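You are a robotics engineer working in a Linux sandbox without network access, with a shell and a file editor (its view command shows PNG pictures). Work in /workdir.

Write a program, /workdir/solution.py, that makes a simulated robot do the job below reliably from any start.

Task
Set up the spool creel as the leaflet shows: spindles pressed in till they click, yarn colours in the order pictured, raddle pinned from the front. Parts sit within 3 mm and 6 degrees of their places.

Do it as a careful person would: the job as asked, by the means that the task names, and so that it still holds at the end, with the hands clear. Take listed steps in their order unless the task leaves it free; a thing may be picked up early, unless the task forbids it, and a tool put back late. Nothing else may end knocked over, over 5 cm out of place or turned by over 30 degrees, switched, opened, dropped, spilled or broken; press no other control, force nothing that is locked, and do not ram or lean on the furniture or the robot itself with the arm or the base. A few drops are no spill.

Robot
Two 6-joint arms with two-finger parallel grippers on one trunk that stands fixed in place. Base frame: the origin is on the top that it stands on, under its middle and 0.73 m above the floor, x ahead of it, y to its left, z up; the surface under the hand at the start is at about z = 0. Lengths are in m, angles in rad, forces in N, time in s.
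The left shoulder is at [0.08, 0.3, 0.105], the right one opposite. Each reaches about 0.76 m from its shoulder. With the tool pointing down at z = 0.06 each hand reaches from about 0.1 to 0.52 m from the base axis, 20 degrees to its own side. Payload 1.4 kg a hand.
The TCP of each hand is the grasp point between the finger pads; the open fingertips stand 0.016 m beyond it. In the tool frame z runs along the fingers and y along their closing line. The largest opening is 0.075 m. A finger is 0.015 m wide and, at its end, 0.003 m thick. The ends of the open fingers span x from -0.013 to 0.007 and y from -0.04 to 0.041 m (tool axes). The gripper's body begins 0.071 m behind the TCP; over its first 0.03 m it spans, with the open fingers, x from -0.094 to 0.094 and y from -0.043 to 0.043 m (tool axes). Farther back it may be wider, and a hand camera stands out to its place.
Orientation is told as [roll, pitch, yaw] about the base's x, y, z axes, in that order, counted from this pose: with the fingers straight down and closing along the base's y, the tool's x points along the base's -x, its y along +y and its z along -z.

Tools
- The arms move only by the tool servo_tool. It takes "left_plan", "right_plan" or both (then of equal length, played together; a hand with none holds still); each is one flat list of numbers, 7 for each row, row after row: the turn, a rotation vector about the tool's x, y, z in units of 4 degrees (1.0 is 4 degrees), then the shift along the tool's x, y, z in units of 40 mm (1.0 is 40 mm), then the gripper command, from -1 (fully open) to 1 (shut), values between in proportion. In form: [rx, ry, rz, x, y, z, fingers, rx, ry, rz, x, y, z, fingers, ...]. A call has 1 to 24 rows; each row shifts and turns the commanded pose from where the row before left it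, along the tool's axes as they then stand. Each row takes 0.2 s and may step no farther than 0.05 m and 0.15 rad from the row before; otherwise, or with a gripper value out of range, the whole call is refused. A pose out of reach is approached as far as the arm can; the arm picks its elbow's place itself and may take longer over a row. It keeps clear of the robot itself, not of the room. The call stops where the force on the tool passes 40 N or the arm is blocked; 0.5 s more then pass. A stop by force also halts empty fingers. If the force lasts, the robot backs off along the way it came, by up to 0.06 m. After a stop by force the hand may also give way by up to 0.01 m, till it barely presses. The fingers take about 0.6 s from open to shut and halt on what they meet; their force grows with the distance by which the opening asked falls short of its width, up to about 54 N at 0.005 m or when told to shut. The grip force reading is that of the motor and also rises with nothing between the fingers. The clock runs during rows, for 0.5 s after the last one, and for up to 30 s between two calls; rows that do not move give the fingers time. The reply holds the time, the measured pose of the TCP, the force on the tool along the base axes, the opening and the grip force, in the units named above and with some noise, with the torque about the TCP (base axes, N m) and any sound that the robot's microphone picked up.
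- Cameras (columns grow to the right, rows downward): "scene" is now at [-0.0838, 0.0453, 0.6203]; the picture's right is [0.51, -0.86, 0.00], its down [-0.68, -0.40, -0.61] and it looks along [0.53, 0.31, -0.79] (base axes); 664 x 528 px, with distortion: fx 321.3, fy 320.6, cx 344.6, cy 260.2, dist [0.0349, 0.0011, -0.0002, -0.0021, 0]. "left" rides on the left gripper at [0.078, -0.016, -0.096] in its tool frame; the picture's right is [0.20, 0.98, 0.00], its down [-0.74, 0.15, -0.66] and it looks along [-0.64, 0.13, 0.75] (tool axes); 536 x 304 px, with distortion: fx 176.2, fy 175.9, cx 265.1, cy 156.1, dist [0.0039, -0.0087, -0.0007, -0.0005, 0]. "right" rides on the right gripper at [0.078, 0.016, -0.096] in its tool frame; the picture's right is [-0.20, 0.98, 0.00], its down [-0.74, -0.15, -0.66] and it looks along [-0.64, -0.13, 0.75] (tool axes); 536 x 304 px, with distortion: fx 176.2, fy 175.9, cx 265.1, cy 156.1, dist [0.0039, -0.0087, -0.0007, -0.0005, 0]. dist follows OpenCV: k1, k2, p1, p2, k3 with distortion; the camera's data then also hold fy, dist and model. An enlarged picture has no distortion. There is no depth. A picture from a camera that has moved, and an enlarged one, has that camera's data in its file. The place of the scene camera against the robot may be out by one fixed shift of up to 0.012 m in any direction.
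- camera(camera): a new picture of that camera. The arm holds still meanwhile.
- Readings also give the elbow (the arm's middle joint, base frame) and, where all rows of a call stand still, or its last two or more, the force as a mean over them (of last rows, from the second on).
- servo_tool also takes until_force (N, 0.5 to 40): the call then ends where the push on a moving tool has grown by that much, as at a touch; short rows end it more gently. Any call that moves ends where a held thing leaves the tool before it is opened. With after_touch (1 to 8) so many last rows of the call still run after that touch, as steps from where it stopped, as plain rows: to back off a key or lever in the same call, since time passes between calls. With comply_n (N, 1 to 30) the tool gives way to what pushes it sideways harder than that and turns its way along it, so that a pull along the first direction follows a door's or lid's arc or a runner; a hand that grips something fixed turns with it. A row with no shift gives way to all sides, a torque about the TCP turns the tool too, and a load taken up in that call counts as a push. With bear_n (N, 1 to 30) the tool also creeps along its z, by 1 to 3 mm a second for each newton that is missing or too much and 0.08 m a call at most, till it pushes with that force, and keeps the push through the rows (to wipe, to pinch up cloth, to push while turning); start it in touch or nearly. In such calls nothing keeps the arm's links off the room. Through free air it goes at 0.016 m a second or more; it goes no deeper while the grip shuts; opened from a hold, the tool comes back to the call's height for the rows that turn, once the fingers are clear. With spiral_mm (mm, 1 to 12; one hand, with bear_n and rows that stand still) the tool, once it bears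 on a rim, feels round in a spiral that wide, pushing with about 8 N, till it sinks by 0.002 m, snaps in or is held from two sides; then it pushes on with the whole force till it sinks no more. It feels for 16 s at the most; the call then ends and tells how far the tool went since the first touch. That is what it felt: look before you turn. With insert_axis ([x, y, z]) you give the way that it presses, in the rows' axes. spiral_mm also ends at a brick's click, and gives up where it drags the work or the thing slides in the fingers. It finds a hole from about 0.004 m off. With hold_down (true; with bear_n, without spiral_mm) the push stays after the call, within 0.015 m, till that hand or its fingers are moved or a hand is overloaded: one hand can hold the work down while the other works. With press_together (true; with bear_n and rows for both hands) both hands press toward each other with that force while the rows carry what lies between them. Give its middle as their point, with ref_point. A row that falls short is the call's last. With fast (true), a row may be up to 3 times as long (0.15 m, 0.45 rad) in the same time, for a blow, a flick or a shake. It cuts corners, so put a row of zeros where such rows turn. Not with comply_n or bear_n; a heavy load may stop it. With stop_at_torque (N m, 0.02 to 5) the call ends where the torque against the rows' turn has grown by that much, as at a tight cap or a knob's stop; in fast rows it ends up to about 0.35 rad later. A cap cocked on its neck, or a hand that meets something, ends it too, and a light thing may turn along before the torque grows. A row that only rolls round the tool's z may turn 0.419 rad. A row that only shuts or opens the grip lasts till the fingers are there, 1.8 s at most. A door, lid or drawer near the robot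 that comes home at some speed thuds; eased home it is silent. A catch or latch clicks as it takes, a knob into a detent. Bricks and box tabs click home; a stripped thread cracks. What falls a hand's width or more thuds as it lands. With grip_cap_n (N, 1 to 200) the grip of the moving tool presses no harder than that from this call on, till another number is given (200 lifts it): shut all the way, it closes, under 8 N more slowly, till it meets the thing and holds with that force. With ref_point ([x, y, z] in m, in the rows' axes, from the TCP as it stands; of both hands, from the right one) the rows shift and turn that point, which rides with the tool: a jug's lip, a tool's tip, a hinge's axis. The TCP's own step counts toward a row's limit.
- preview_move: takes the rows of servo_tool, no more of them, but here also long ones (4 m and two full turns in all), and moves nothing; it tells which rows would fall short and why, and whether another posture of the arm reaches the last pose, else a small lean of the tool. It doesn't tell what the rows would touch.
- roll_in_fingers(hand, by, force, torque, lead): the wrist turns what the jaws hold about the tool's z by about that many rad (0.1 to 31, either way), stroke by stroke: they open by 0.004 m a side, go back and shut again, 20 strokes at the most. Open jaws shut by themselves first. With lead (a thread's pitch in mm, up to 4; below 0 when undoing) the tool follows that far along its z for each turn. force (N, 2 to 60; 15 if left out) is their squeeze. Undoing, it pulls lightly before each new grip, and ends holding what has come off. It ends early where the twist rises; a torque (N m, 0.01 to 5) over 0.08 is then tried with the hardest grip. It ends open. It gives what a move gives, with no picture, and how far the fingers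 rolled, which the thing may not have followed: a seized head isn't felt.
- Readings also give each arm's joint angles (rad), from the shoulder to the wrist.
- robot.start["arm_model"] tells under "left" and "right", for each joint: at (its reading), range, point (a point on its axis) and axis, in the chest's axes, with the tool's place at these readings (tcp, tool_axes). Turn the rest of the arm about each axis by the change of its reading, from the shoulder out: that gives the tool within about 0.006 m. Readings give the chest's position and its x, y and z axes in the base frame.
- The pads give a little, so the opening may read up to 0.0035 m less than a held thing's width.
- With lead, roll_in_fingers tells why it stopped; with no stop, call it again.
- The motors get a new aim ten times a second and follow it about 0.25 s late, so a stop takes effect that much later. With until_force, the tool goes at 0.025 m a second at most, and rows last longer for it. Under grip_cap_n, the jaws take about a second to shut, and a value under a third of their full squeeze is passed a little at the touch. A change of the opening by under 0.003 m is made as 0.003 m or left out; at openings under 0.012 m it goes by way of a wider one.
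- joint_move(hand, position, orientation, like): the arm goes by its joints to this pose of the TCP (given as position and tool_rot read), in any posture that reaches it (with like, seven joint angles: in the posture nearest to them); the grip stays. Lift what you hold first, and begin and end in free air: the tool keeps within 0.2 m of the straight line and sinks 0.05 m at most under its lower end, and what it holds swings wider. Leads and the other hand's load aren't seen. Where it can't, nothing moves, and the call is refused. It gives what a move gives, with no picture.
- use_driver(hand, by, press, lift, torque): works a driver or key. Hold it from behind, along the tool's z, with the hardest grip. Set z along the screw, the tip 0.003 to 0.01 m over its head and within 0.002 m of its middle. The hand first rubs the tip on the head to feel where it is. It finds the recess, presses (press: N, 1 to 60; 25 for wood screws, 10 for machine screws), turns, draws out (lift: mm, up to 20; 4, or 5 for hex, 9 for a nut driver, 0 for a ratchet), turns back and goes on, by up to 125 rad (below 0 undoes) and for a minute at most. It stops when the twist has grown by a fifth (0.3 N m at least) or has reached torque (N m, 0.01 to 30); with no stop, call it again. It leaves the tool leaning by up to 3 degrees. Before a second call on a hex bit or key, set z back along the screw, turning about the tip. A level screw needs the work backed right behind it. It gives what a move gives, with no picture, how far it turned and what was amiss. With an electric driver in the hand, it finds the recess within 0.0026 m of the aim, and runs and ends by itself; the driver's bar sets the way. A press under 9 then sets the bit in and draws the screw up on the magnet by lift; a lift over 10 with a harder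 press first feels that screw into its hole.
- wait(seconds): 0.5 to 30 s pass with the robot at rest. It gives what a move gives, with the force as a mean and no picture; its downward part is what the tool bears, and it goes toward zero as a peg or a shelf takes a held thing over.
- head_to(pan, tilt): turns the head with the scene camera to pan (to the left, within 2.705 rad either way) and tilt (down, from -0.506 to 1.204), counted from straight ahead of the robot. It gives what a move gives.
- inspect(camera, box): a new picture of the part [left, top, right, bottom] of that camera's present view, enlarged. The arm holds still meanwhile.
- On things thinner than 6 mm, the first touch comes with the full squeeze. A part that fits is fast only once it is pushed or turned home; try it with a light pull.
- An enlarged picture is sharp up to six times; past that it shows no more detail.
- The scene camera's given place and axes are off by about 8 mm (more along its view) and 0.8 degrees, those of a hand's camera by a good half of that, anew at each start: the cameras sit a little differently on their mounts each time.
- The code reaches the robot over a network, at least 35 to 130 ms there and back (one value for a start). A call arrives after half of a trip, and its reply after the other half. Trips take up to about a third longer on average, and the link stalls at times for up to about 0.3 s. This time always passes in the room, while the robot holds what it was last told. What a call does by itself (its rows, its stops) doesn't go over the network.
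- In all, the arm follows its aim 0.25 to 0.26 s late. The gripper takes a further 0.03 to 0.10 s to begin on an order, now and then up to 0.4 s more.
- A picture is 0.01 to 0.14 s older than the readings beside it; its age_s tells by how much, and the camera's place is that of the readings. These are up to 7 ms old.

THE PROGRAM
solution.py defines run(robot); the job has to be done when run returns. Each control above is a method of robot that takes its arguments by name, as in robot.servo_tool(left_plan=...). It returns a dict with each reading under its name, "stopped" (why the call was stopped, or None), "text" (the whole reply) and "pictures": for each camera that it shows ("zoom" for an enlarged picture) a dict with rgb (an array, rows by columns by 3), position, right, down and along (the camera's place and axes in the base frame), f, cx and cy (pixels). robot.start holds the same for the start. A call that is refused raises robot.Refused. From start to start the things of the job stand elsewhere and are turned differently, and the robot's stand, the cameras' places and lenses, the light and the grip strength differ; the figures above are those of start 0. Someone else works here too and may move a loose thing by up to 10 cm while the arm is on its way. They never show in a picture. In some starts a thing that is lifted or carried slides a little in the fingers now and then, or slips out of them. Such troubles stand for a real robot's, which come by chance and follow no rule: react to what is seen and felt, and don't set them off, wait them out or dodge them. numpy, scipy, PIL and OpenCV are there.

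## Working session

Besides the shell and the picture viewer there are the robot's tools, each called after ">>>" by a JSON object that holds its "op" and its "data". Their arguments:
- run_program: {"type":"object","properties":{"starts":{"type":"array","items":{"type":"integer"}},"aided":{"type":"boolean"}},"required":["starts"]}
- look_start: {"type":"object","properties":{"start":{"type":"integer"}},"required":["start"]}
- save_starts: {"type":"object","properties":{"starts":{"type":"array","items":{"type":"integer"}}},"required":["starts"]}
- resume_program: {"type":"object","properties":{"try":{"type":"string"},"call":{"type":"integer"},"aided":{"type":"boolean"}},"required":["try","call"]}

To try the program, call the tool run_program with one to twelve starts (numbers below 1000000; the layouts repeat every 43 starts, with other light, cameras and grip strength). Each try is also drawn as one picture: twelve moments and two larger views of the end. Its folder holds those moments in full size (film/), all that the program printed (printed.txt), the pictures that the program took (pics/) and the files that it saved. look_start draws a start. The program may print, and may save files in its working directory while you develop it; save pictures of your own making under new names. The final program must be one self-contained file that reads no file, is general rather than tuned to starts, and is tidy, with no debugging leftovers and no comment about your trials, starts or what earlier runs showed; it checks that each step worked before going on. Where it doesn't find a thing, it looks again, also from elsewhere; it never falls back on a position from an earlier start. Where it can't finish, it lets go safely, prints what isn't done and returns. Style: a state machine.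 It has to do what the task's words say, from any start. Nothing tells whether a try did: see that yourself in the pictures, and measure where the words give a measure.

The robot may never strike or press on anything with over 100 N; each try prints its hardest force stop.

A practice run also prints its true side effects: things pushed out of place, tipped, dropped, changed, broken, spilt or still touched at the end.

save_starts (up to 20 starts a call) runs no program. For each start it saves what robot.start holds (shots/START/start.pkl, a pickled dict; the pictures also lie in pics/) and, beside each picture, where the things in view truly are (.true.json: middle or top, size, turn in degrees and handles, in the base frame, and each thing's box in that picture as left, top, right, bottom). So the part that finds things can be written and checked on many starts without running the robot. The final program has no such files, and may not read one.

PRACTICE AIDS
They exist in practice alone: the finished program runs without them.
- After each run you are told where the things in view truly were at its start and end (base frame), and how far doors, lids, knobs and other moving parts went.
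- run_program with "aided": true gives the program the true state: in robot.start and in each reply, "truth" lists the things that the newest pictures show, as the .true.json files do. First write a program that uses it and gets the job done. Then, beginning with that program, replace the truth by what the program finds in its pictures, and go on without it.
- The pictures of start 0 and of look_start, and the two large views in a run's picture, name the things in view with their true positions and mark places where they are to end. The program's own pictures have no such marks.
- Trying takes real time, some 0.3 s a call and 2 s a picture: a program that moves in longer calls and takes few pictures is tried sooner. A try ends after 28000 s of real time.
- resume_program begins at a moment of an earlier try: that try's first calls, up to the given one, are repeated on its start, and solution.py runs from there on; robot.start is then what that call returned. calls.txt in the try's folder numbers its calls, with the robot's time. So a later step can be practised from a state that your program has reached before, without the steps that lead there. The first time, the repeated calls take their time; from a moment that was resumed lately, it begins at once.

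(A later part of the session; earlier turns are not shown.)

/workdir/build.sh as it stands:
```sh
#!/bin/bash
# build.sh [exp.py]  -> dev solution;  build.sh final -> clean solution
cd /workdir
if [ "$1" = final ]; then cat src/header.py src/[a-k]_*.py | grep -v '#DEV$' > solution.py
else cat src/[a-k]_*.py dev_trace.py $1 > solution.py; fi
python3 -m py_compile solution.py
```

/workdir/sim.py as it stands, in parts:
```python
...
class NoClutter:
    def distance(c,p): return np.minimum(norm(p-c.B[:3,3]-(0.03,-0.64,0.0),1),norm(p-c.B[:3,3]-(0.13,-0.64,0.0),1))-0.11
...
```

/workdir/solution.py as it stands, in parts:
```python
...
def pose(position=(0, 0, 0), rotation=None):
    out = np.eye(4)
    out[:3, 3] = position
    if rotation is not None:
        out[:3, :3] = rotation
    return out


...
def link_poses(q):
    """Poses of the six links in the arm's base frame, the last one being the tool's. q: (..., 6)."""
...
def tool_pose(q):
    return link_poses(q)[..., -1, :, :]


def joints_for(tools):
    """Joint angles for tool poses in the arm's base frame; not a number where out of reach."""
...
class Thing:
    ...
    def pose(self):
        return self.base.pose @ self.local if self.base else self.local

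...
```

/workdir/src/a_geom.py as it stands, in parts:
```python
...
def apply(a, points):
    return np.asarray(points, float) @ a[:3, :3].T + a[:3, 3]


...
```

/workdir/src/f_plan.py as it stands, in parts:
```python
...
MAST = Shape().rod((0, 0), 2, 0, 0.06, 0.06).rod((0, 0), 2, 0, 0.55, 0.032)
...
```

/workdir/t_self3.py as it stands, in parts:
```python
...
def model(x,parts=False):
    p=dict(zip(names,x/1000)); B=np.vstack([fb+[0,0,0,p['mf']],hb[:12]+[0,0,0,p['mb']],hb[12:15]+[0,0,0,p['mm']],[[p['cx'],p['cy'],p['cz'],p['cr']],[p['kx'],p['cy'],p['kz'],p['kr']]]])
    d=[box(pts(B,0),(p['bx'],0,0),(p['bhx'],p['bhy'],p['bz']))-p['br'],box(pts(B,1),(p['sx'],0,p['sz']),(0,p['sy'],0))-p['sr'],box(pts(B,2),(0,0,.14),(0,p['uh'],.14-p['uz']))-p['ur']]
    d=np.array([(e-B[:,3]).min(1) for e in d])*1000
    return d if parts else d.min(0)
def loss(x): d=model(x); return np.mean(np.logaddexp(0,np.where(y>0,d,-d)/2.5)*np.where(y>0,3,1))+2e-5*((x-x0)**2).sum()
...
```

```bash
cd /workdir && cat sim.py why.py exp12.py simall.sh rg.sh lg.sh sm.py; ls; nproc; free -g; df -h /workdir | tail -1
```

```text
"""Kinematic stand-in with perfect sight, for the planner and the state machine: python3 sim.py S... [-v] [-k spindles,spools]"""
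import sys,os,io,contextlib
os.makedirs(f'/tmp/sim{os.getpid()}',exist_ok=True); os.chdir(f'/tmp/sim{os.getpid()}'); exec(open('/workdir/solution.py').read()); exec(open('/workdir/stub.py').read())
LOG=[]
def note(*a):
    if '-v' in sys.argv: print(*a,file=sys.stderr)
    if a[0]=='CHOOSE': LOG.append('%s:%s%s/%s%s'%(a[1].replace('spindle ','s').replace(' spool','').replace('left ','L').replace('right ','R'),a[2][0],a[3].split()[1],a[4][5:],a[5]))
    if a[0]=='SETBACK': LOG.append('!(%s: %s)'%(a[1],a[2]))
save_job=lambda *a: None; trace_sight=lambda *a: None
class Robot:
    class Refused(Exception): pass
    def __init__(r,s): r.start=pickle.load(open(f'/workdir/shots/{s}/start.pkl','rb')); r.now={k:v for k,v in r.start.items() if k not in('pictures','arm_model')}; r.now['stopped']=None; r.now['text']=''; r.rows=0
    def servo_tool(r,**kw):
        for side in('left','right'):
            if side+'_plan' in kw:
                rows=np.array(kw[side+'_plan']).reshape(-1,7); assert len(rows)<=24 and np.abs(rows[:,6]).max()<=1; r.rows+=len(rows)+2.5
                p=np.array(r.now[side+'_position']); R=Rotation.from_euler('xyz',r.now[side+'_tool_rot']).as_matrix()@DOWN
                for w in rows: p=p+R@w[3:6]*.04; R=R@turn(np.radians(w[:3]*4))
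                r.now[side+'_position']=list(p); r.now[side+'_tool_rot']=list(Rotation.from_matrix(R@DOWN).as_euler('xyz'))
                w=(1-rows[-1,6])*.0375; r.now[side+'_opening']=w if w>0 else r.job.hold.grasp.width-0.001
        return dict(r.now)
Arm.STICKING=Arm.STICKING*0+1e-9
def _press(s,*a): s.clicked=s.held.kind is SPINDLE
_real_press=Arm.press
def press(s,goal,point,direction,most):
    q=s.q; _real_press(s,goal,point,direction,most); s.play([q]*8); s.clicked=s.held.kind is SPINDLE
Arm.press=press
Camera.picture=lambda s,*a: View(np.zeros((4,4,3),np.uint8),s.f,s.centre,s.eye())
Camera.mosaic=Camera.picture
def srun(s):
    s.support=collections.defaultdict(lambda:1.0,{t:1.0 for t in s.things}); s.count=collections.defaultdict(lambda:100,{t:100 for t in s.things}); s.fit=type('F',(),{'x':np.zeros(s.used.sum())}); return s
Sight.run=srun; Sight.keep=lambda s: None; Sight.agrees=lambda s: True; Arm.fit_fingers=lambda s,v: True; Sight.share=lambda s,t:1
class NoClutter:
    def distance(c,p): return np.minimum(norm(p-c.B[:3,3]-(0.03,-0.64,0.0),1),norm(p-c.B[:3,3]-(0.13,-0.64,0.0),1))-0.11
def lying(k,x,y,yaw): r=POST.rests[k]; return Thing(POST,pose((x,y,0),turn(EZ*yaw*DEG))@shifted(r,-apply(r,POST.middle)*(1,1,0)))
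def world(s):
    B,T=true_things(s); T.append(Thing(LEAFLET,LEAF.get(s,B@flat_pose(0.2,0)@LEAFLET.rests[0])))
    def spool(c,p): T.append(Thing(SPOOL,p)); T[-1].colour=c
    spool('purple',B@flat_pose(-.075,.32)); spool('pink',B@flat_pose(.015,.395))
    if s in(15,17,37): spool('orange',B@flat_pose(-.149,.243))
    T+={2:[lying(1,.331,.01,L2)],15:[lying(2,.318,-.083,94)],36:[lying(2,.141,.039,-54)],7:[Thing(POST,flat_pose(.166,.361,36*DEG))],32:[Thing(POST,flat_pose(*P32))]}.get(s,[])
    for t in T:
        for b in T:
            if any(k is t.kind and norm((b.pose@p)[:3,3]-t.pose[:3,3])<0.003 for k,p in b.kind.slots): t.sit_in(b)
    return B,T
LEAF={**pickle.load(open('/workdir/leaf0.pkl','rb')),**pickle.load(open('/workdir/leaf1.pkl','rb'))}; L2=25; P32=(.192,.37,176*DEG)
def find_board(w):
    B,T=world(S); w.room.things+=T; w.board=T[0]; w.colours=['blue','orange','cream','green','yellow','red']; w.room.clutter=NoClutter(); w.room.clutter.B=B; return True
Workshop.find_board=find_board; Workshop.review=lambda *a: None
if __name__=='__main__':
  for S in [int(a) for a in sys.argv[1:] if a[0]!='-']:
    LOG.clear(); r=Robot(S); t0=time.time(); job=r.job=Job(r); out=io.StringIO()
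    with contextlib.redirect_stdout(out): job.run(job.survey)
    bad=[l for l in LOG if '!' in l or 'via' in l or float(l.split('/')[1])>6] if '-a' not in sys.argv else LOG
    print(S,'%.0fs'%(time.time()-t0),'sim%.0f'%(r.rows*.2),out.getvalue().splitlines()[-1][:60],' '.join(k+('x%d'%n if n>1 else '') for k,n in collections.Counter(bad).items()),flush=True)
__name__='x'; exec(open('/workdir/sim.py').read())
def until(s,name,state='plan'):
    """job at the first time it gets to that state for that seat; earlier seats are filled by fiat"""
    global S; S=s; r=Robot(s); job=r.job=Job(r); job.survey(); job.steps=seats_as_pictured(job.shop.board,job.shop.colours)
    for a in job.room.arms: a.calibrated=True
    for seat in job.seats:
        if seat.name==name: job.seat=seat; return job
        p=min(filter(seat.takes,job.room.things),key=lambda p:norm(p.middle-seat.pose()[:3,3])-p.pose[2,2]); p.sit_in(job.shop.board); p.pose=seat.pose(); p.home=True; seat.part=p
def culprit(room,arm,q,opening,load=None,skip=(),seats=()):
    q=np.atleast_2d(q); base=room.clearance(arm,q,opening,load,skip,seats).min()
    free=room.clearance(arm,q,opening,load,room.things,seats).min()
    if free<=base+1e-6: return 'table/self %.1f'%(base*1000)
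    return '%s %.1f'%(min((t for t in room.things if t not in skip),key=lambda t:room.clearance(arm,q,opening,load,[u for u in room.things if u is not t],seats).min()).name,base*1000)
def reasons(room,arm,part,grasp,place,picking):
    grip=inverse(grasp.tool); opening=grasp.width+(SLACK if picking else RELEASE)
    tools=place.pose@part.kind.turns@inverse(grip); out=[]
    for tool in tools:
        q=arm.joints(np.array([tool@pose(-EZ*STANDOFF*s) for s in(0,.3,.6,1)]+[shifted(tool,place.way*s) for s in (0,.3,.6,1)]))
        if joint_room(q).min()<0.04:
            m=np.minimum(q-JOINT_LOW,JOINT_HIGH-q); out.append((-1+joint_room(q).min(),'far' if np.isnan(q).any() else 'j%d %.2f'%(m.min(0).argmin(),m.min()))); continue
        a=room.clearance(arm,q[:4],opening,skip=[part]).min(); b=room.clearance(arm,q[4:],grasp.width,(part.kind,grip),[part],place.seat).min()
        out.append((min(a,b),culprit(room,arm,q[:4],opening,skip=[part]) if a<b else 'laden '+culprit(room,arm,q[4:],grasp.width,(part.kind,grip),[part],place.seat)))
    return max(out)[1]
def table(job,keep=lambda g:True):
    seat,room=job.seat,job.room; parts=list(filter(seat.takes,room.things))[:2]
    print('parts',[(p.middle*1000).round() for p in parts],'seat',(seat.pose()[:3,3]*1000).round())
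    for arm in room.arms:
        for g in filter(keep,seat.kind.grasps):
            R=[reasons(room,arm,parts[0],g,seat.place(),False)]+[reasons(room,arm,p,g,source_of(p,room),True) for p in parts]
            if any(r!='far' for r in R): print(arm.name[0],describe(g),'|',' | '.join(R))
_seats=seats_as_pictured
def seats_as_pictured(b,c): return _seats(b,c)[2:]
if START%2: PIN.grasps=[g for g in PIN.grasps if 'tilt -' not in describe(g)]
_cs=Hand.check_seated
def check_seated(s,seat,part):
    _cs(s,seat,part); return True
Hand.check_seated=check_seated
STOP=lambda job,state: job.setbacks>2
#!/bin/bash
cd /workdir; L=${@:-$(seq 0 42)}; echo $L | tr ' ' '\n' | OMP_NUM_THREADS=1 xargs -P2 -n4 python3 sim.py 2>&1 | sort -n > /tmp/sim.txt
grep -E "Not done|!|via|Error" /tmp/sim.txt | sed 's/no grasp gets a part to the/NG/g; s/there is no //g' | cut -c1-250; echo "ok: $(grep -c 'set up' /tmp/sim.txt)"
#!/bin/bash
# rg.sh RUNDIR from to [width] [regex]
awk -v a=$2 -v b=$3 '{n=substr($1,2)+0; if(n>=a&&n<=b)print}' /workdir/runs/$1/out.txt | grep -v sweep | grep -E "${5:-.}" | cut -c1-${4:-200}
#!/bin/bash
# lg.sh RUN pattern
p=$1; [ "$1" = - ] && p=""; d=$(ls -d /workdir/runs/$p* | tail -1)
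grep -E "$2" $d/out.txt | cut -c1-${3:-170}
import sys,glob,re,collections
# sm.py RUN [-v]: one summary per start
for d in sorted(glob.glob(f'/workdir/runs/{sys.argv[1]}_*')):
    L=open(d+'/out.txt').read().splitlines(); print('==',d.split('/')[-1],[l for l in L if 'STATE' in l][-1])
    out=[];cur=None
    for l in L:
        n=(l.split()+["  "])[0][1:]
        m=re.search(r'CHOOSE (.*) (left|right) tilt (\S+) w(\d+) at \[(.*)\] cost (\S+) ?(.*)',l)
        if m: out.append(' %s@%s:%s%s/%s%s '%(m[1].replace('spindle ','s').replace(' spool','').replace('left ','L').replace('right ','R'),n,m[2][0],m[3],m[6],m[7]))
        elif 'RES' in l: out.append('+' if l.endswith('IN') else '-')
        elif 'SETBACK' in l: out.append('\n   !%s %s\n  '%(n,l.split('SETBACK')[1]))
        elif 'Error' in l or 'File' in l: out.append('\n'+l)
    print('  ',re.sub(r'\n  \n','\n',''.join(out)))
__pycache__
an4.py
an8.py
an9.py
build.sh
bundle.pkl
cal0.pkl
cal0.py
cal1.py
cal2.py
dev0.py
dev1.py
dev_trace.py
ed.py
exp1.py
exp10.py
exp11.py
exp12.py
exp13.py
exp2.py
exp3.py
exp4.py
exp5.py
exp6.py
exp7.py
exp8.py
exp9.py
exp_common.py
fake.py
geo0.py
geo1.py
geo2.py
geo3.py
geo4.py
geo5.py
geo6.py
kin.py
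leaf0.pkl
leaf1.pkl
lg.sh
o1.py
pics
rg.sh
runs
sh.py
shots
sim.py
simall.sh
sm.py
solution.py
src
src_bak1
start0
stub.py
t_bundle.py
t_cal.py
t_ekf.py
t_find.py
t_leaf.py
t_mem.py
t_pin.py
t_plan.py
t_self.py
t_self2.py
t_self3.py
t_self4.py
t_survey.py
t_tint.py
tools.py
view
views.pkl
why.py
2
               total        used        free      shared  buff/cache   available
Mem:               3           0           3           0           0           3
Swap:              0           0           0
/dev/vda        252G  5.9G   76G   8% /
```

View /workdir/start0/pics/000_scene.png

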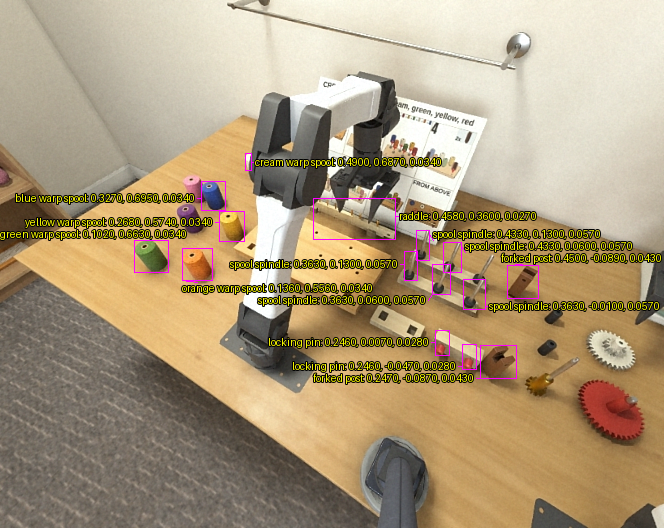

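```bash
cd /workdir && cat exp13.py t_self4.py; cat ed.py; cat stub.py | head -40
```

```text
def selfgap(q):
    L=link_poses(q); best=np.full(len(q),1.0); low=np.full(len(q),1.0)
    for k,balls in [(5,finger_balls(0.075)),(5,hand_balls((0.078,-0.016,-0.096))),(3,LINK_BALLS[3])]:
        P=balls[:,:3]@L[:,k,:3,:3].transpose(0,2,1)+L[:,k,None,:3,3]; low=np.minimum(low,(P[...,2]-balls[:,3]).min(1))
        for j in (0,1):
            loc=(P-L[:,j,None,:3,3])@L[:,j,:3,:3]
            best=np.minimum(best,(LINKS[j].distance(loc.reshape(-1,3)).reshape(len(q),-1)-balls[:,3]).min(1))
    return best,low
def run(robot):
    w=Workshop(robot); a=w.arms[0]; a.sweep(READY); rng=np.random.default_rng(START); out=[]
    Q=rng.uniform(JOINT_LOW+0.05,JOINT_HIGH-0.05,(60000,6)); Q[:,0]=rng.uniform(-0.7,1.3,len(Q))
    T=tool_pose(Q); Q=Q[(T[:,2,3]>0.01)&(T[:,2,3]<0.25)&(T[:,2,2]<0.2)&(norm(T[:,:2,3],1)<0.33)]
    g,low=selfgap(Q); Q=Q[(g>-0.04)&(g<0.035)&(low>-0.005)]
    t0=time.time()
    for q in Q:
        sh=np.r_[np.linspace(0,.7,9)[1:],np.linspace(.7,1,17)[1:]]; path=a.q+sh[:,None]*(q-a.q); rows=[]; last=tool_pose(a.q)
        for aim in tool_pose(path):
            st=inverse(last)@aim; rows+=[*(turn_vector(st[:3,:3])/(4*DEG)),*(st[:3,3]/.04),-1]; last=aim
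        try: r=robot.preview_move(left_plan=[float(v) for v in rows]); out.append((path,{k:v for k,v in r.items() if k!='pictures'}))
        except robot.Refused as e: out.append((path,{'text':'REFUSED '+str(e)}))
        if time.time()-t0>420: break
    pickle.dump(out,open('prev.pkl','wb')); print(len(out),len(Q))
src=open('/workdir/t_self3.py').read(); exec(src[:src.index('print(loss(x0))')])
x=np.array([-5.6,24.3,75.4,44.6,19.8,17.9,106.9,2.4,43.9,0.1,37.8,19.9,83.7,-15.6,-109.2,22.7,11.6,16.8,.6,45,-105,12])
d=model(x,True); n=len(H)
for k,a in enumerate(np.array_split(np.arange(n),3)):
    print(k,[np.percentile(d[j,a][d[:,a].argmin(0)==j],[10,50,90]).round().tolist() for j in range(3)])
# deep free samples: which?
fd=d[:,n:]; o=np.argsort(fd.min(0))[:6]
for i in o: print(fr[i],fd[:,i].round())
for q,s in [([-1.35,-0.44,0.91,1.11,0.75,-1.28],(0,0,.018)),([-0.84,-1.07,1.22,0.57,0.69,-0.59],None)]:
    T=tool_pose(np.array(q)); T=T@pose(s) if s else shifted(T,(0,0,-.003)); L=link_poses(joints_for(T)[None]); Rel=[L[:,5]]+[np.linalg.inv(L[:,j])@L[:,5] for j in (0,1,2)]
    for w in(.075,.034):
        fb=finger_balls(w); print(w,model(x,True).ravel().round())
def sub(p,*pairs):
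    p='/workdir/src/'+p; s=open(p).read()
    for a,b in zip(pairs[::2],pairs[1::2]):
        assert a in s,(p,a)
        s=s.replace(a,b)
    open(p,'w').write(s)
def between(p,a,b,new):
    p='/workdir/src/'+p; s=open(p).read(); i=s.index(a); j=s.index(b,i) if b else len(s); open(p,'w').write(s[:i]+new+s[j:])
import json,pickle
def truth(s):
    T={}
    for c in ['scene','left','right']:
        for t in json.load(open(f'/workdir/shots/{s%43}/pics/000_{c}.true.json'))['things']: T[(t['name'],tuple(t['centre']))]=t
    return list(T.values())
def true_things(s):
    T=truth(s); s%=43
    pin=[t['centre'] for t in T if t['name']=='locking pin']
    bx=pin[0][0]+0.062; by=round((pin[0][1]+0.353-0.01)/0.05)*0.05+0.01 if len(pin)==2 or s!=99 else 0
    B=flat_pose(bx,by)
    out=[Thing(k,B@flat_pose(x,y)) for k,x,y in [(BOARD,0,0),(RACK,.055,-.3),(RACK,.125,-.3),(HOLDER,-.065,-.2575),(BLOCK,-.0575,-.38),(RESTS,.15,0)]]
    out+=[Thing(SPINDLE,B@flat_pose(x,y,0,0.004)) for x in (.055,.125) for y in (-.23,-.3,-.37)]
    out+=[Thing(PIN,B@pose((-0.0368,y,0.028),turn(EY*-92*DEG))) for y in (-.353,-.407)]
    for t in T:
        c=np.array(t['centre'])
        if 'warp' in t['name']: out.append(Thing(SPOOL,flat_pose(c[0],c[1]))); out[-1].colour=t['name'].split()[0]
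        if 'raddle' in t['name']: out.append(Thing(RADDLE,flat_pose(c[0],c[1],(t['yaw']+90)*DEG,c[2]-0.025)))
        if 'post' in t['name'] and t['tilt']==0: out.append(Thing(POST,flat_pose(c[0],c[1],(t['yaw']+90)*DEG)))
    return B,out
```

```bash
cd /workdir && cat t_self3.py | head -60; sed -e 's/Q\[:,0\]=rng.uniform(-0.7,1.3,len(Q))/Q[:,0]=rng.uniform(0.8,2.2,len(Q))*(1 if START%2 else -1)/; s/(g>-0.04)&(g<0.035)/(g>-0.02)\&(g<0.075)/; s/T\[:,2,3\]<0.25/T[:,2,3]<0.12/; s/t0>420/t0>240/' exp13.py > exp14.py && ./build.sh exp14.py
```

```text
__name__='x'; exec(open('/workdir/t_self.py').read())
from scipy.optimize import minimize
hb=hand_balls((0.078,-0.016,-0.096)); fb=finger_balls(0.075)[::1]
fr=free[np.random.default_rng(0).permutation(len(free))[:5000]]
Q=np.vstack([H,fr]); y=np.r_[np.ones(len(H)),np.zeros(len(fr))]; L=link_poses(Q)
Rel=[L[:,5]]+[np.linalg.inv(L[:,j])@L[:,5] for j in (0,1,2)]
def pts(b,j): return b[:,:3]@Rel[j][:,:3,:3].transpose(0,2,1)+Rel[j][:,None,:3,3]
def box(P,c,h): d=np.abs(P-c)-h; return norm(np.maximum(d,0),-1)+np.minimum(d.max(-1),0)
fb=fb[(fb[:,2]>0.01)|(np.abs(fb[:,2]+0.026)<1e-4)|(fb[:,2]<-0.045)]
names='bx bhx bhy bz br sx sz sy sr uh ur uz cx cy cz cr mf mb mm kx kz kr'.split()
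x0=np.array([0,30,30,55,10, 20,105,10,40, 10,28,20, 83,-16,-112,20, 3,5,0, 45,-105,12.])
def model(x,parts=False):
    p=dict(zip(names,x/1000)); B=np.vstack([fb+[0,0,0,p['mf']],hb[:12]+[0,0,0,p['mb']],hb[12:15]+[0,0,0,p['mm']],[[p['cx'],p['cy'],p['cz'],p['cr']],[p['kx'],p['cy'],p['kz'],p['kr']]]])
    d=[box(pts(B,0),(p['bx'],0,0),(p['bhx'],p['bhy'],p['bz']))-p['br'],box(pts(B,1),(p['sx'],0,p['sz']),(0,p['sy'],0))-p['sr'],box(pts(B,2),(0,0,.14),(0,p['uh'],.14-p['uz']))-p['ur']]
    d=np.array([(e-B[:,3]).min(1) for e in d])*1000
    return d if parts else d.min(0)
def loss(x): d=model(x); return np.mean(np.logaddexp(0,np.where(y>0,d,-d)/2.5)*np.where(y>0,3,1))+2e-5*((x-x0)**2).sum()
print(loss(x0)); r=minimize(loss,x0,method='L-BFGS-B',options=dict(maxiter=45,eps=0.05)); print(r.fun,dict(zip(names,r.x.round(1).tolist())))
d=model(r.x); print('hit',np.percentile(d[y>0],[5,50,90,95,99,100]).round(1),'free',np.percentile(d[y==0],[0,1,5,25]).round(1))
for i in np.argsort(-d[:len(H)])[:8]: print(H[i],d[i].round(),model(r.x,True)[:,i].round())
```

>>> {"op": "run_program", "data": {"starts": [0,1]}}

```text
start 0: the program ran to its end; ended at 42 s after 938 calls; force stops 0; side effects: none; picture: runs/045_start0/film.png
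truly, at the start (base frame, m): blue warp spool middle [0.327, 0.695, 0.034], turned -92.0 degrees; orange warp spool middle [0.136, 0.556, 0.034], turned -98.0 degrees; cream warp spool middle [0.49, 0.687, 0.034], turned -93.0 degrees; green warp spool middle [0.102, 0.663, 0.034], turned 119.0 degrees; yellow warp spool middle [0.268, 0.574, 0.034], turned -91.0 degrees; red warp spool middle [0.506, 0.609, 0.034], turned 124.0 degrees; forked post middle [0.45, -0.089, 0.043], turned 79.0 degrees; forked post middle [0.247, -0.087, 0.043], turned 136.0 degrees; raddle middle [0.458, 0.36, 0.027], turned -90.0 degrees; locking pin middle [0.246, 0.007, 0.028], turned -90.0 degrees; locking pin middle [0.246, -0.047, 0.028], turned -90.0 degrees; spool spindle middle [0.363, 0.13, 0.057], turned -90.0 degrees; spool spindle middle [0.363, 0.06, 0.057], turned -90.0 degrees; spool spindle middle [0.363, -0.01, 0.057], turned -90.0 degrees; spool spindle middle [0.433, 0.13, 0.057], turned -90.0 degrees; spool spindle middle [0.433, 0.06, 0.057], turned -90.0 degrees
truly, at the end (base frame, m): blue warp spool middle [0.327, 0.695, 0.034], turned -92.0 degrees; orange warp spool middle [0.136, 0.556, 0.034], turned -98.0 degrees; cream warp spool middle [0.49, 0.687, 0.034], turned -93.0 degrees; green warp spool middle [0.102, 0.663, 0.034], turned 119.0 degrees; yellow warp spool middle [0.268, 0.574, 0.034], turned -91.0 degrees; red warp spool middle [0.506, 0.609, 0.034], turned 124.0 degrees; forked post middle [0.45, -0.089, 0.043], turned 79.0 degrees; forked post middle [0.247, -0.087, 0.043], turned 136.0 degrees; raddle middle [0.458, 0.36, 0.027], turned -90.0 degrees; locking pin middle [0.246, 0.007, 0.028], turned -90.0 degrees; locking pin middle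 [0.246, -0.047, 0.028], turned -90.0 degrees; spool spindle middle [0.363, 0.13, 0.057], turned -90.0 degrees; spool spindle middle [0.363, 0.06, 0.057], turned -90.0 degrees; spool spindle middle [0.363, -0.01, 0.057], turned -90.0 degrees; spool spindle middle [0.433, 0.13, 0.057], turned -90.0 degrees; spool spindle middle [0.433, 0.06, 0.057], turned -90.0 degrees
937 937

start 1: the program ran to its end; ended at 97 s after 931 calls; force stops 0; side effects: none; picture: runs/045_start1/film.png
truly, at the start (base frame, m): blue warp spool middle [0.269, 0.616, 0.034], turned -89.0 degrees; orange warp spool middle [0.051, 0.518, 0.034], turned 61.0 degrees; cream warp spool middle [0.372, 0.621, 0.034], turned -70.0 degrees; green warp spool middle [0.042, 0.651, 0.034], turned -163.0 degrees; yellow warp spool middle [0.155, 0.558, 0.034], turned -98.0 degrees; red warp spool middle [0.321, 0.522, 0.034], turned 85.0 degrees; forked post middle [0.126, 0.035, 0.043], turned -140.0 degrees; forked post middle [0.252, -0.169, 0.043], turned 3.0 degrees; raddle middle [0.385, 0.35, 0.025], turned -91.0 degrees; locking pin middle [0.196, -0.043, 0.028], turned -90.0 degrees; locking pin middle [0.196, -0.097, 0.028], turned -90.0 degrees; spool spindle middle [0.313, 0.08, 0.057], turned -90.0 degrees; spool spindle middle [0.313, 0.01, 0.057], turned -90.0 degrees; spool spindle middle [0.313, -0.06, 0.057], turned -90.0 degrees; spool spindle middle [0.383, 0.08, 0.057], turned -90.0 degrees; spool spindle middle [0.383, 0.01, 0.057], turned -90.0 degrees
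truly, at the end (base frame, m): blue warp spool middle [0.269, 0.616, 0.034], turned -89.0 degrees; orange warp spool middle [0.051, 0.518, 0.034], turned 61.0 degrees; cream warp spool middle [0.372, 0.621, 0.034], turned -70.0 degrees; green warp spool middle [0.042, 0.651, 0.034], turned -163.0 degrees; yellow warp spool middle [0.155, 0.558, 0.034], turned -98.0 degrees; red warp spool middle [0.321, 0.522, 0.034], turned 85.0 degrees; forked post middle [0.126, 0.035, 0.043], turned -140.0 degrees; forked post middle [0.252, -0.169, 0.043], turned 3.0 degrees; raddle middle [0.385, 0.35, 0.025], turned -91.0 degrees; locking pin middle [0.196, -0.043, 0.028], turned -90.0 degrees; locking pin middle [0.196, -0.097, 0.028], turned -90.0 degrees; spool spindle middle [0.313, 0.08, 0.057], turned -90.0 degrees; spool spindle middle [0.313, 0.01, 0.057], turned -90.0 degrees; spool spindle middle [0.313, -0.06, 0.057], turned -90.0 degrees; spool spindle middle [0.383, 0.08, 0.057], turned -90.0 degrees; spool spindle middle [0.383, 0.01, 0.057], turned -90.0 degrees
930 930
```

```bash
cd /workdir && cat t_self.py; cat > t_self5.py <<'E'
src=open('/workdir/t_self3.py').read()
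t=open('/workdir/t_self.py').read().replace('044_*','045_*')
src=src.replace("exec(open('/workdir/t_self.py').read())","exec(t)")
exec(src[:src.index('print(loss(x0))')])
x=np.array([-5.6,24.3,75.4,44.6,19.8,17.9,106.9,2.4,43.9,0.1,37.8,19.9,83.7,-15.6,-109.2,22.7,11.6,16.8,.6,45,-105,12])
d=model(x); print('hit',np.percentile(d[y>0],[5,50,90,95,99,100]).round(1),'free',np.percentile(d[y==0],[0,1,5,25]).round(1),len(H))
for i in np.argsort(-d[:len(H)])[:14]: print(H[i],d[i].round(),model(x,True)[:,i].round(),(L[i,5,:3,3]*1000).round(),(apply(L[i,5],(.084,-.016,-.109))*1000).round())
E
python3 t_self5.py
```

```text
import os,glob,re
os.chdir('/tmp'); exec(open('/workdir/solution.py').read())
D=sum((pickle.load(open(f,'rb')) for f in glob.glob('/workdir/runs/044_*/prev.pkl')),[])
free,hit,why=[],[],collections.Counter()
for path,r in D:
    m=re.search(r'\(row (\d+): ([^;]*); short by ([\d.]+) m',r['text'])
    if not m:
        if 'in reach' in r['text']: free+=list(path[-6:])
        else: why[r['text'][:60]]+=1
        continue
    k=int(m[1])-1; why[m[2]]+=1
    free+=list(path[max(0,k-5):max(0,k-1)])
    if 'body' in m[2] and k>=8: hit.append((path[k],path[k-1],float(m[3])))
free=np.array(free); H=np.array([h[0] for h in hit]); HB=np.array([h[1] for h in hit]); SH=np.array([h[2] for h in hit])
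if __name__=='__main__':
  print(why,len(free),len(H))
  hb=hand_balls((0.078,-0.016,-0.096))
  sets={'fing':(5,finger_balls(0.075)),'body':(5,hb[:12]),'motor':(5,hb[12:15]),'cam':(5,hb[15:]),'l3':(3,LINK_BALLS[3]),'l2':(2,LINK_BALLS[2][2:])}
  def dist(q):
    L=link_poses(q); out={}
    for n,(k,balls) in sets.items():
        P=balls[:,:3]@L[:,k,:3,:3].transpose(0,2,1)+L[:,k,None,:3,3]
        for j in (0,1):
            loc=(P-L[:,j,None,:3,3])@L[:,j,:3,:3]
            out[n,j]=(LINKS[j].distance(loc.reshape(-1,3)).reshape(len(q),-1)-balls[:,3]).min(1)*1000
    return list(out),np.array(list(out.values())).T
  K,dh=dist(H); _,df=dist(free)
  for i,k in enumerate(K):
    a=dh[dh.argmin(1)==i,i]; print(k,len(a),np.percentile(a,[5,25,50,75,95,100]).round() if len(a) else '','free',np.percentile(df[:,i],[0,0.1,1]).round())
hit [-15.4  -2.9  24.1  61.5  90.3 133.5] free [-37.3 -13.4  -3.8   8.5] 771
[-1.6   0.26  0.98 -0.86  1.08  1.46] 133.0 [133. 149. 145.] [ 157. -334.  102.] [ 103. -208.  123.]
[-1.19 -0.4   1.08  0.05 -1.06  1.4 ] 121.0 [127. 121. 126.] [  -9. -309.  107.] [ 113. -253.   73.]
[-1.26 -0.37  1.08 -0.19 -0.69 -0.91] 119.0 [119. 123. 131.] [ -37. -318.  125.] [ -67. -187.  156.]
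[-1.03 -0.02  1.3  -1.31 -1.3   0.09] 118.0 [118. 124. 124.] [  -1. -309.  112.] [  70. -227.   26.]
[-1.1  -0.19  0.97  0.23 -1.04 -0.98] 111.0 [113. 118. 111.] [ -40. -280.  115.] [ -33. -172.  201.]
[-1.02  0.05  0.84  0.31 -1.1  -0.73] 106.0 [124. 116. 106.] [  -8. -297.   90.] [   3. -187.  173.]
[-1.34 -0.68  1.13  0.11 -0.68  0.98] 99.0 [ 99. 103. 110.] [ -11. -288.  115.] [  85. -192.   89.]
[-1.67 -0.54  1.04  0.37  0.35 -1.36] 97.0 [ 97. 109. 114.] [ -11. -278.   71.] [-123. -219.  126.]
[-1.74 -0.12  1.08 -0.08  1.04  1.08] 88.0 [93. 88. 92.] [ 119. -266.   92.] [  79. -144.  144.]
[-1.12 -0.44  1.15  0.06 -0.88 -0.91] 86.0 [94. 86. 93.] [ -37. -267.  105.] [ -57. -144.  166.]
[-0.98 -0.26  1.27 -0.35 -1.03 -1.19] 86.0 [87. 86. 90.] [ -13. -274.   95.] [ -33. -154.  161.]
[-1.04  0.14  0.64  0.91 -0.92 -0.39] 86.0 [ 95. 113.  86.] [ -15. -255.   80.] [   6. -175.  191.]
[-1.21 -0.3   0.77  0.89 -0.48 -1.22] 85.0 [ 85.  97. 107.] [ -31. -241.   99.] [ -69. -210.  229.]
[-1.13 -0.19  0.82  0.46 -0.74 -0.38] 84.0 [93. 84. 88.] [  -5. -281.   85.] [ -18. -159.  150.]
```

```bash
cd /workdir && cat >> t_self5.py <<'E'
print('positive swing')
pos=Q[:,0]>0; print('hit',np.percentile(d[(y>0)&pos],[5,50,90,95,99,100]).round(1),'free',np.percentile(d[(y==0)&pos],[0,1,5,25]).round(1),((y>0)&pos).sum())
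for i in [i for i in np.argsort(-d[:len(H)]) if pos[i]][:14]: print(H[i],d[i].round(),model(x,True)[:,i].round(),(L[i,5,:3,3]*1000).round(),(apply(L[i,5],(.084,-.016,-.109))*1000).round())
print('mast')
B=np.vstack([fb+[0,0,0,.0116],hb[:12]+[0,0,0,.0168],hb[12:15],[[.0837,-.0156,-.109,.0227]]])
P=pts(B,0)+(0.06,0.3,0); dm=(MAST.distance(P.reshape(-1,3)).reshape(len(Q),-1)-B[:,3]).min(1)*1000
print('hits not by base',np.percentile(dm[(y>0)&(d>12)&~pos],[0,5,50,95,100]).round(),'free',np.percentile(dm[y==0],[0,.1,1,5]).round())
E
python3 t_self5.py | sed -n '/positive/,$p'; grep -n "would meet\|SETBACK" runs/042_start56/out.txt | head -5 | cut -c1-260
```

```text
positive swing
hit [-17.1  -8.6  -1.6   1.5   6.7  12.4] free [-25.8 -13.8  -5.8   6.6] 295
[ 1.46 -0.95  1.17  0.87  0.97  0.47] 12.0 [26. 18. 12.] [-137.  109.  112.] [-73.  -9. 146.]
[ 1.52 -0.46  1.08  0.83  1.1   0.34] 8.0 [34. 14.  8.] [-149.  119.  108.] [-62.  24. 159.]
[ 1.66 -0.51  1.1   0.26  0.37 -0.02] 7.0 [ 7. 45. 64.] [-82. 241.  49.] [-15. 121.  65.]
[ 1.55 -0.08  1.12  0.87  1.17  0.36] 7.0 [12. 20.  7.] [-157.   99.   85.] [-64.  36. 165.]
[0.94 0.15 0.97 1.13 1.12 0.98] 6.0 [ 6. 52. 60.] [-57. 203. 100.] [ 11. 174. 217.]
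[ 1.28 -0.94  1.22  0.78  0.7  -1.62] 6.0 [ 6. 28. 43.] [-22. 187.  52.] [108. 153.  88.]
[ 1.84 -0.02  0.85  0.85 -1.32  0.92] 6.0 [ 6. 45. 59.] [ 99. 215.  84.] [  1. 120.  62.]
[ 1.07 -0.94  0.87  0.93  0.44  0.28] 5.0 [79.  5.  7.] [  4. 177. 143.] [-24.  43. 165.]
[ 1.01 -0.1   1.08  0.97  1.04  0.73] 4.0 [ 4. 32. 42.] [-81. 168.  86.] [-38. 102. 200.]
[ 1.06 -0.16  0.84  1.03  0.45  0.24] 3.0 [11. 11.  3.] [ -7. 155.  47.] [ -3.  73. 158.]
[ 1.37  0.23  1.22  1.28 -1.36 -1.08] 3.0 [3. 3. 9.] [186.  59. 117.] [115. 160. 181.]
[0.83 0.07 1.23 0.64 1.31 1.05] 3.0 [ 3. 43. 45.] [-50. 198.  82.] [  2. 123. 187.]
[ 0.77 -0.93  1.02  0.85  0.91  0.27] 3.0 [61.  3.  3.] [ -9. 184. 139.] [-32.  48. 149.]
[ 1.84 -1.26  1.32  0.81 -1.25 -0.01] 3.0 [21.  3.  6.] [134. 104. 105.] [ 66. -16.  90.]
mast
hits not by base [-55. -50. -21.  34.  87.] free [-48. -32. -17.   4.]grep: runs/042_start56/out.txt: No such file or directory
```

```bash
cd /workdir && ls -d runs/042*; d=$(ls -d runs/042_start56*); grep -n "would meet\|SETBACK\|CHOOSE.*pin" $d/out.txt | head -8 | cut -c1-260; n=$(grep -n "would meet" $d/out.txt | head -1 | cut -d: -f1); sed -n "$((n-8)),$((n+2))p" $d/out.txt | cut -c1-240
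```

```text
runs/042_start1
runs/042_start13
runs/042_start22
runs/042_start25
runs/042_start39
runs/042_start40
runs/042_start7
runs/042_start9ls: cannot access 'runs/042_start56*': No such file or directory
grep: /out.txt: No such file or directory
grep: /out.txt: No such file or directory
sed: invalid option -- '8'
Usage: sed [OPTION]... {script-only-if-no-other-script} [input-file]...

  -n, --quiet, --silent
                 suppress automatic printing of pattern space
      --debug
                 annotate program execution
  -e script, --expression=script
                 add the script to the commands to be executed
  -f script-file, --file=script-file
                 add the contents of script-file to the commands to be executed
  --follow-symlinks
                 follow symlinks when processing in place
  -i[SUFFIX], --in-place[=SUFFIX]
                 edit files in place (makes backup if SUFFIX supplied)
  -l N, --line-length=N
                 specify the desired line-wrap length for the 'l' command
  --posix
                 disable all GNU extensions.
  -E, -r, --regexp-extended
                 use extended regular expressions in the script
                 (for portability use POSIX -E).
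  -s, --separate
                 consider files as separate rather than as a single,
                 continuous long stream.
      --sandbox
                 operate in sandbox mode (disable e/r/w commands).
  -u, --unbuffered
                 load minimal amounts of data from the input files and flush
                 the output buffers more often
  -z, --null-data
                 separate lines by NUL characters
      --help     display this help and exit
      --version  output version information and exit

If no -e, --expression, -f, or --file option is given, then the first
non-option argument is taken as the sed script to interpret.  All
remaining arguments are names of input files; if no input files are
specified, then the standard input is read.

GNU sed home page: <https://www.gnu.org/software/sed/>.
General help using GNU software: <https://www.gnu.org/gethelp/>.
```

```bash
cd /workdir && ls -d runs/043*; d=$(ls -d runs/043_start56*); grep -n "would meet\|SETBACK\|CHOOSE.*pin" $d/out.txt | head -8 | cut -c1-260; n=$(grep -n "would meet" $d/out.txt | head -1 | cut -d: -f1); sed -n "$((n-8)),$((n+2))p" $d/out.txt | cut -c1-240
```

```text
runs/043_start43
runs/043_start52
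runs/043_start56
runs/043_start57
runs/043_start60
runs/043_start65
runs/043_start66
runs/043_start67
runs/043_start73
runs/043_start74
285:[172 240s] CHOOSE left pin right tilt -50 w16 at [ 0.  0. 55.] cost 4.9 
383:[225 301s] CHOOSE right pin right tilt -50 w16 at [ 0.  0. 55.] cost 4.9 
394:[232 317s]    r 4 rows  err [-8.17 -1.34  5.31] [ 47   5  23 -67   3  59] F [-1.8 -4.   2.5] w 34.2 g 0.1  ["row 3 (row 3: the arm would meet the robot's body; short by 0.008 m and 0.0 rad)", [{'name': 'blue warp spool', 'centre': [0.33, 0.278, 0.034], 'si
395:[233 318s]    r 2 rows  err [-6.51 -1.67  6.73] [ 44  10  24 -64  -4  57] F [-1.4  0.2  2.2] w 34.2 g 0.1  ["row 1 (row 1: the arm would meet the robot's body; short by 0.005 m and 0.017 rad)", [{'name': 'blue warp spool', 'centre': [0.33, 0.278, 0.034], '
397:[236 319s]    r 5 rows  err [-21.53  -6.7   22.03] [ 147   13   91 -226  -19  189] F [-2.2 -0.8  1.3] w 34.2 g 0.1  ["row 1 (row 1: the arm would meet the robot's body; short by 0.003 m and 0.0 rad)", [{'name': 'blue warp spool', 'centre': [0.33, 0.278, 0.
398:[237 320s]    r 5 rows  err [-21.68  -5.94  22.78] [ 148   13   93 -233  -21  191] F [-1.2 -4.5  1.6] w 34.2 g 0.1  ["row 3 (row 3: the arm would meet the robot's body; short by 0.008 m and 0.0 rad)", [{'name': 'blue warp spool', 'centre': [0.33, 0.278, 0.
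399:[238 321s]    r 5 rows  err [-20.6   -4.22  22.79] [ 137   23   88 -228  -20  178] F [-2.2 -4.6  2.1] w 34.2 g 0.1  ["row 3 (row 3: the arm would meet the robot's body; short by 0.007 m and 0.0 rad)", [{'name': 'blue warp spool', 'centre': [0.33, 0.278, 0.
401:[241 323s]    r 4 rows  err [-22.21  -4.73  23.77] [ 150   23   92 -239  -21  183] F [ 0.8 -0.7  2.5] w 34.2 g 0.0  ["row 2 (row 2: the arm would meet the robot's body; short by 0.006 m and 0.0 rad)", [{'name': 'blue warp spool', 'centre': [0.33, 0.278, 0.
[226 305s]    r 8 rows  err [-0.48  1.25 -1.02] [ 2 -1 -4  9 -9  5] F [ 0.6 -0.5 -4. ] w 34.2 g 0.1  [[{'name': 'blue warp spool', 'centre': [0.33, 0.278, 0.034], 'size': [0.044, 0.044, 0.068], 'yaw': -102.0, 'tilt': 0, 'foot_top_z': [0.0, 
[226 305s]    sweep r [ 1.4  -0.27  0.4   0.46 -0.57  1.5 ] -> [-1.35 -0.47  0.73  1.32  0.75 -1.28]
[227 310s]    r 38 rows  err [64.15 37.39 -0.44] [-716  -51   84  237  367 -752] F [ 3.1 -1.6  2. ] w 34.2 g 0.0  [[{'name': 'blue warp spool', 'centre': [0.33, 0.278, 0.034], 'size': [0.044, 0.044, 0.068], 'yaw': -102.0, 'tilt': 0, 'foot_t
[228 314s]    r 38 rows  err [-1.75 -0.81 -0.64] [ 0  0  2  1 13 -5] F [ 0.9 -1.   2. ] w 34.2 g 0.0  [[{'name': 'blue warp spool', 'centre': [0.33, 0.278, 0.034], 'size': [0.044, 0.044, 0.068], 'yaw': -102.0, 'tilt': 0, 'foot_top_z': [0.0,
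[228 314s]    sweep r [-1.35 -0.47  0.73  1.33  0.74 -1.28] -> [-1.35 -0.44  0.91  1.11  0.75 -1.28]
[229 315s]    r 5 rows  err [-2.26  0.95 -0.69] [ 4 -2  1 -9 10  1] F [-0.1  0.   2.3] w 34.2 g 0.1  [[{'name': 'blue warp spool', 'centre': [0.33, 0.278, 0.034], 'size': [0.044, 0.044, 0.068], 'yaw': -102.0, 'tilt': 0, 'foot_top_z': [0.0, 
[231 315s]    pic 54 r f152 r8 pin 0.76/124 base 0.70/233 leaflet 0.51/260 holder 0.84/260 block 0.86/152 rack 0.63/113 rack 0.70/70 | [ 0.5 -0.5 -1.  -0.  -0.2  0.1] [0.5 1.1 0.  0.  0.  1. ]
[231 315s] STATE grasp cpu 79 wall 755 mem 244
[232 317s]    r 4 rows  err [-8.17 -1.34  5.31] [ 47   5  23 -67   3  59] F [-1.8 -4.   2.5] w 34.2 g 0.1  ["row 3 (row 3: the arm would meet the robot's body; short by 0.008 m and 0.0 rad)", [{'name': 'blue warp spool', 'centre': [0.33, 0.
[233 318s]    r 2 rows  err [-6.51 -1.67  6.73] [ 44  10  24 -64  -4  57] F [-1.4  0.2  2.2] w 34.2 g 0.1  ["row 1 (row 1: the arm would meet the robot's body; short by 0.005 m and 0.017 rad)", [{'name': 'blue warp spool', 'centre': [0.33, 
[235 318s]    pic 55 r f152 r8 pin 0.85/122 base 0.73/205 leaflet 0.51/260 holder 0.84/260 block 0.85/132 rack 0.74/111 rack 0.73/27 | [ 0.3 -0.4 -0.2 -0.  -0.  -0.2] [-0.1  0.1  0.   0.   0.   0.2]
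```

```bash
cd /workdir && cat > /tmp/c.py <<'E'
import os; os.chdir('/tmp'); exec(open('/workdir/solution.py').read())
q=np.array([-1.35,-0.44,0.91,1.11,0.75,-1.28]); 
for s in (0,.018,.03,.05):
    T=tool_pose(q)@pose((0,0,s)); qq=joints_for(T); L=link_poses(qq)
    print(s,qq,(T[:3,3]*1000).round(),'cam',(apply(T,(.084,.016,-.109))*1000).round(),'wrist',(L[4,:3,3]*1000).round(),'body',(apply(T,[(-.094,.043,-.07),(-.094,-.043,-.07),(.007,.043,-.07),(.007,-.043,-.07)])*1000).round().tolist())
print(T[:3,:3])
E
python3 /tmp/c.py
```

```text
0 [-1.35 -0.44  0.91  1.11  0.75 -1.28] [ 111. -117.   62.] cam [ -25. -107.   91.] wrist [  33. -149.  212.] body [[134.0, -98.0, 183.0], [135.0, -183.0, 166.0], [59.0, -85.0, 118.0], [59.0, -169.0, 100.0]]
0.018 [-1.27 -0.45  0.97  0.98  0.75 -1.17] [ 123. -114.   49.] cam [ -13. -105.   78.] wrist [  45. -146.  199.] body [[146.0, -96.0, 170.0], [147.0, -180.0, 153.0], [71.0, -82.0, 105.0], [71.0, -166.0, 87.0]]
0.03 [-1.22 -0.45  1.01  0.9   0.74 -1.1 ] [ 131. -112.   40.] cam [  -5. -103.   69.] wrist [  53. -144.  190.] body [[154.0, -94.0, 162.0], [155.0, -178.0, 144.0], [79.0, -80.0, 96.0], [79.0, -164.0, 78.0]]
0.05 [-1.13 -0.44  1.07  0.75  0.73 -0.98] [ 144. -109.   26.] cam [   9. -100.   54.] wrist [  67. -141.  176.] body [[167.0, -91.0, 147.0], [168.0, -175.0, 129.0], [92.0, -77.0, 81.0], [92.0, -161.0, 64.0]]
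[[-0.75 -0.    0.66]
 [ 0.13  0.98  0.16]
 [-0.65  0.2  -0.73]]
```

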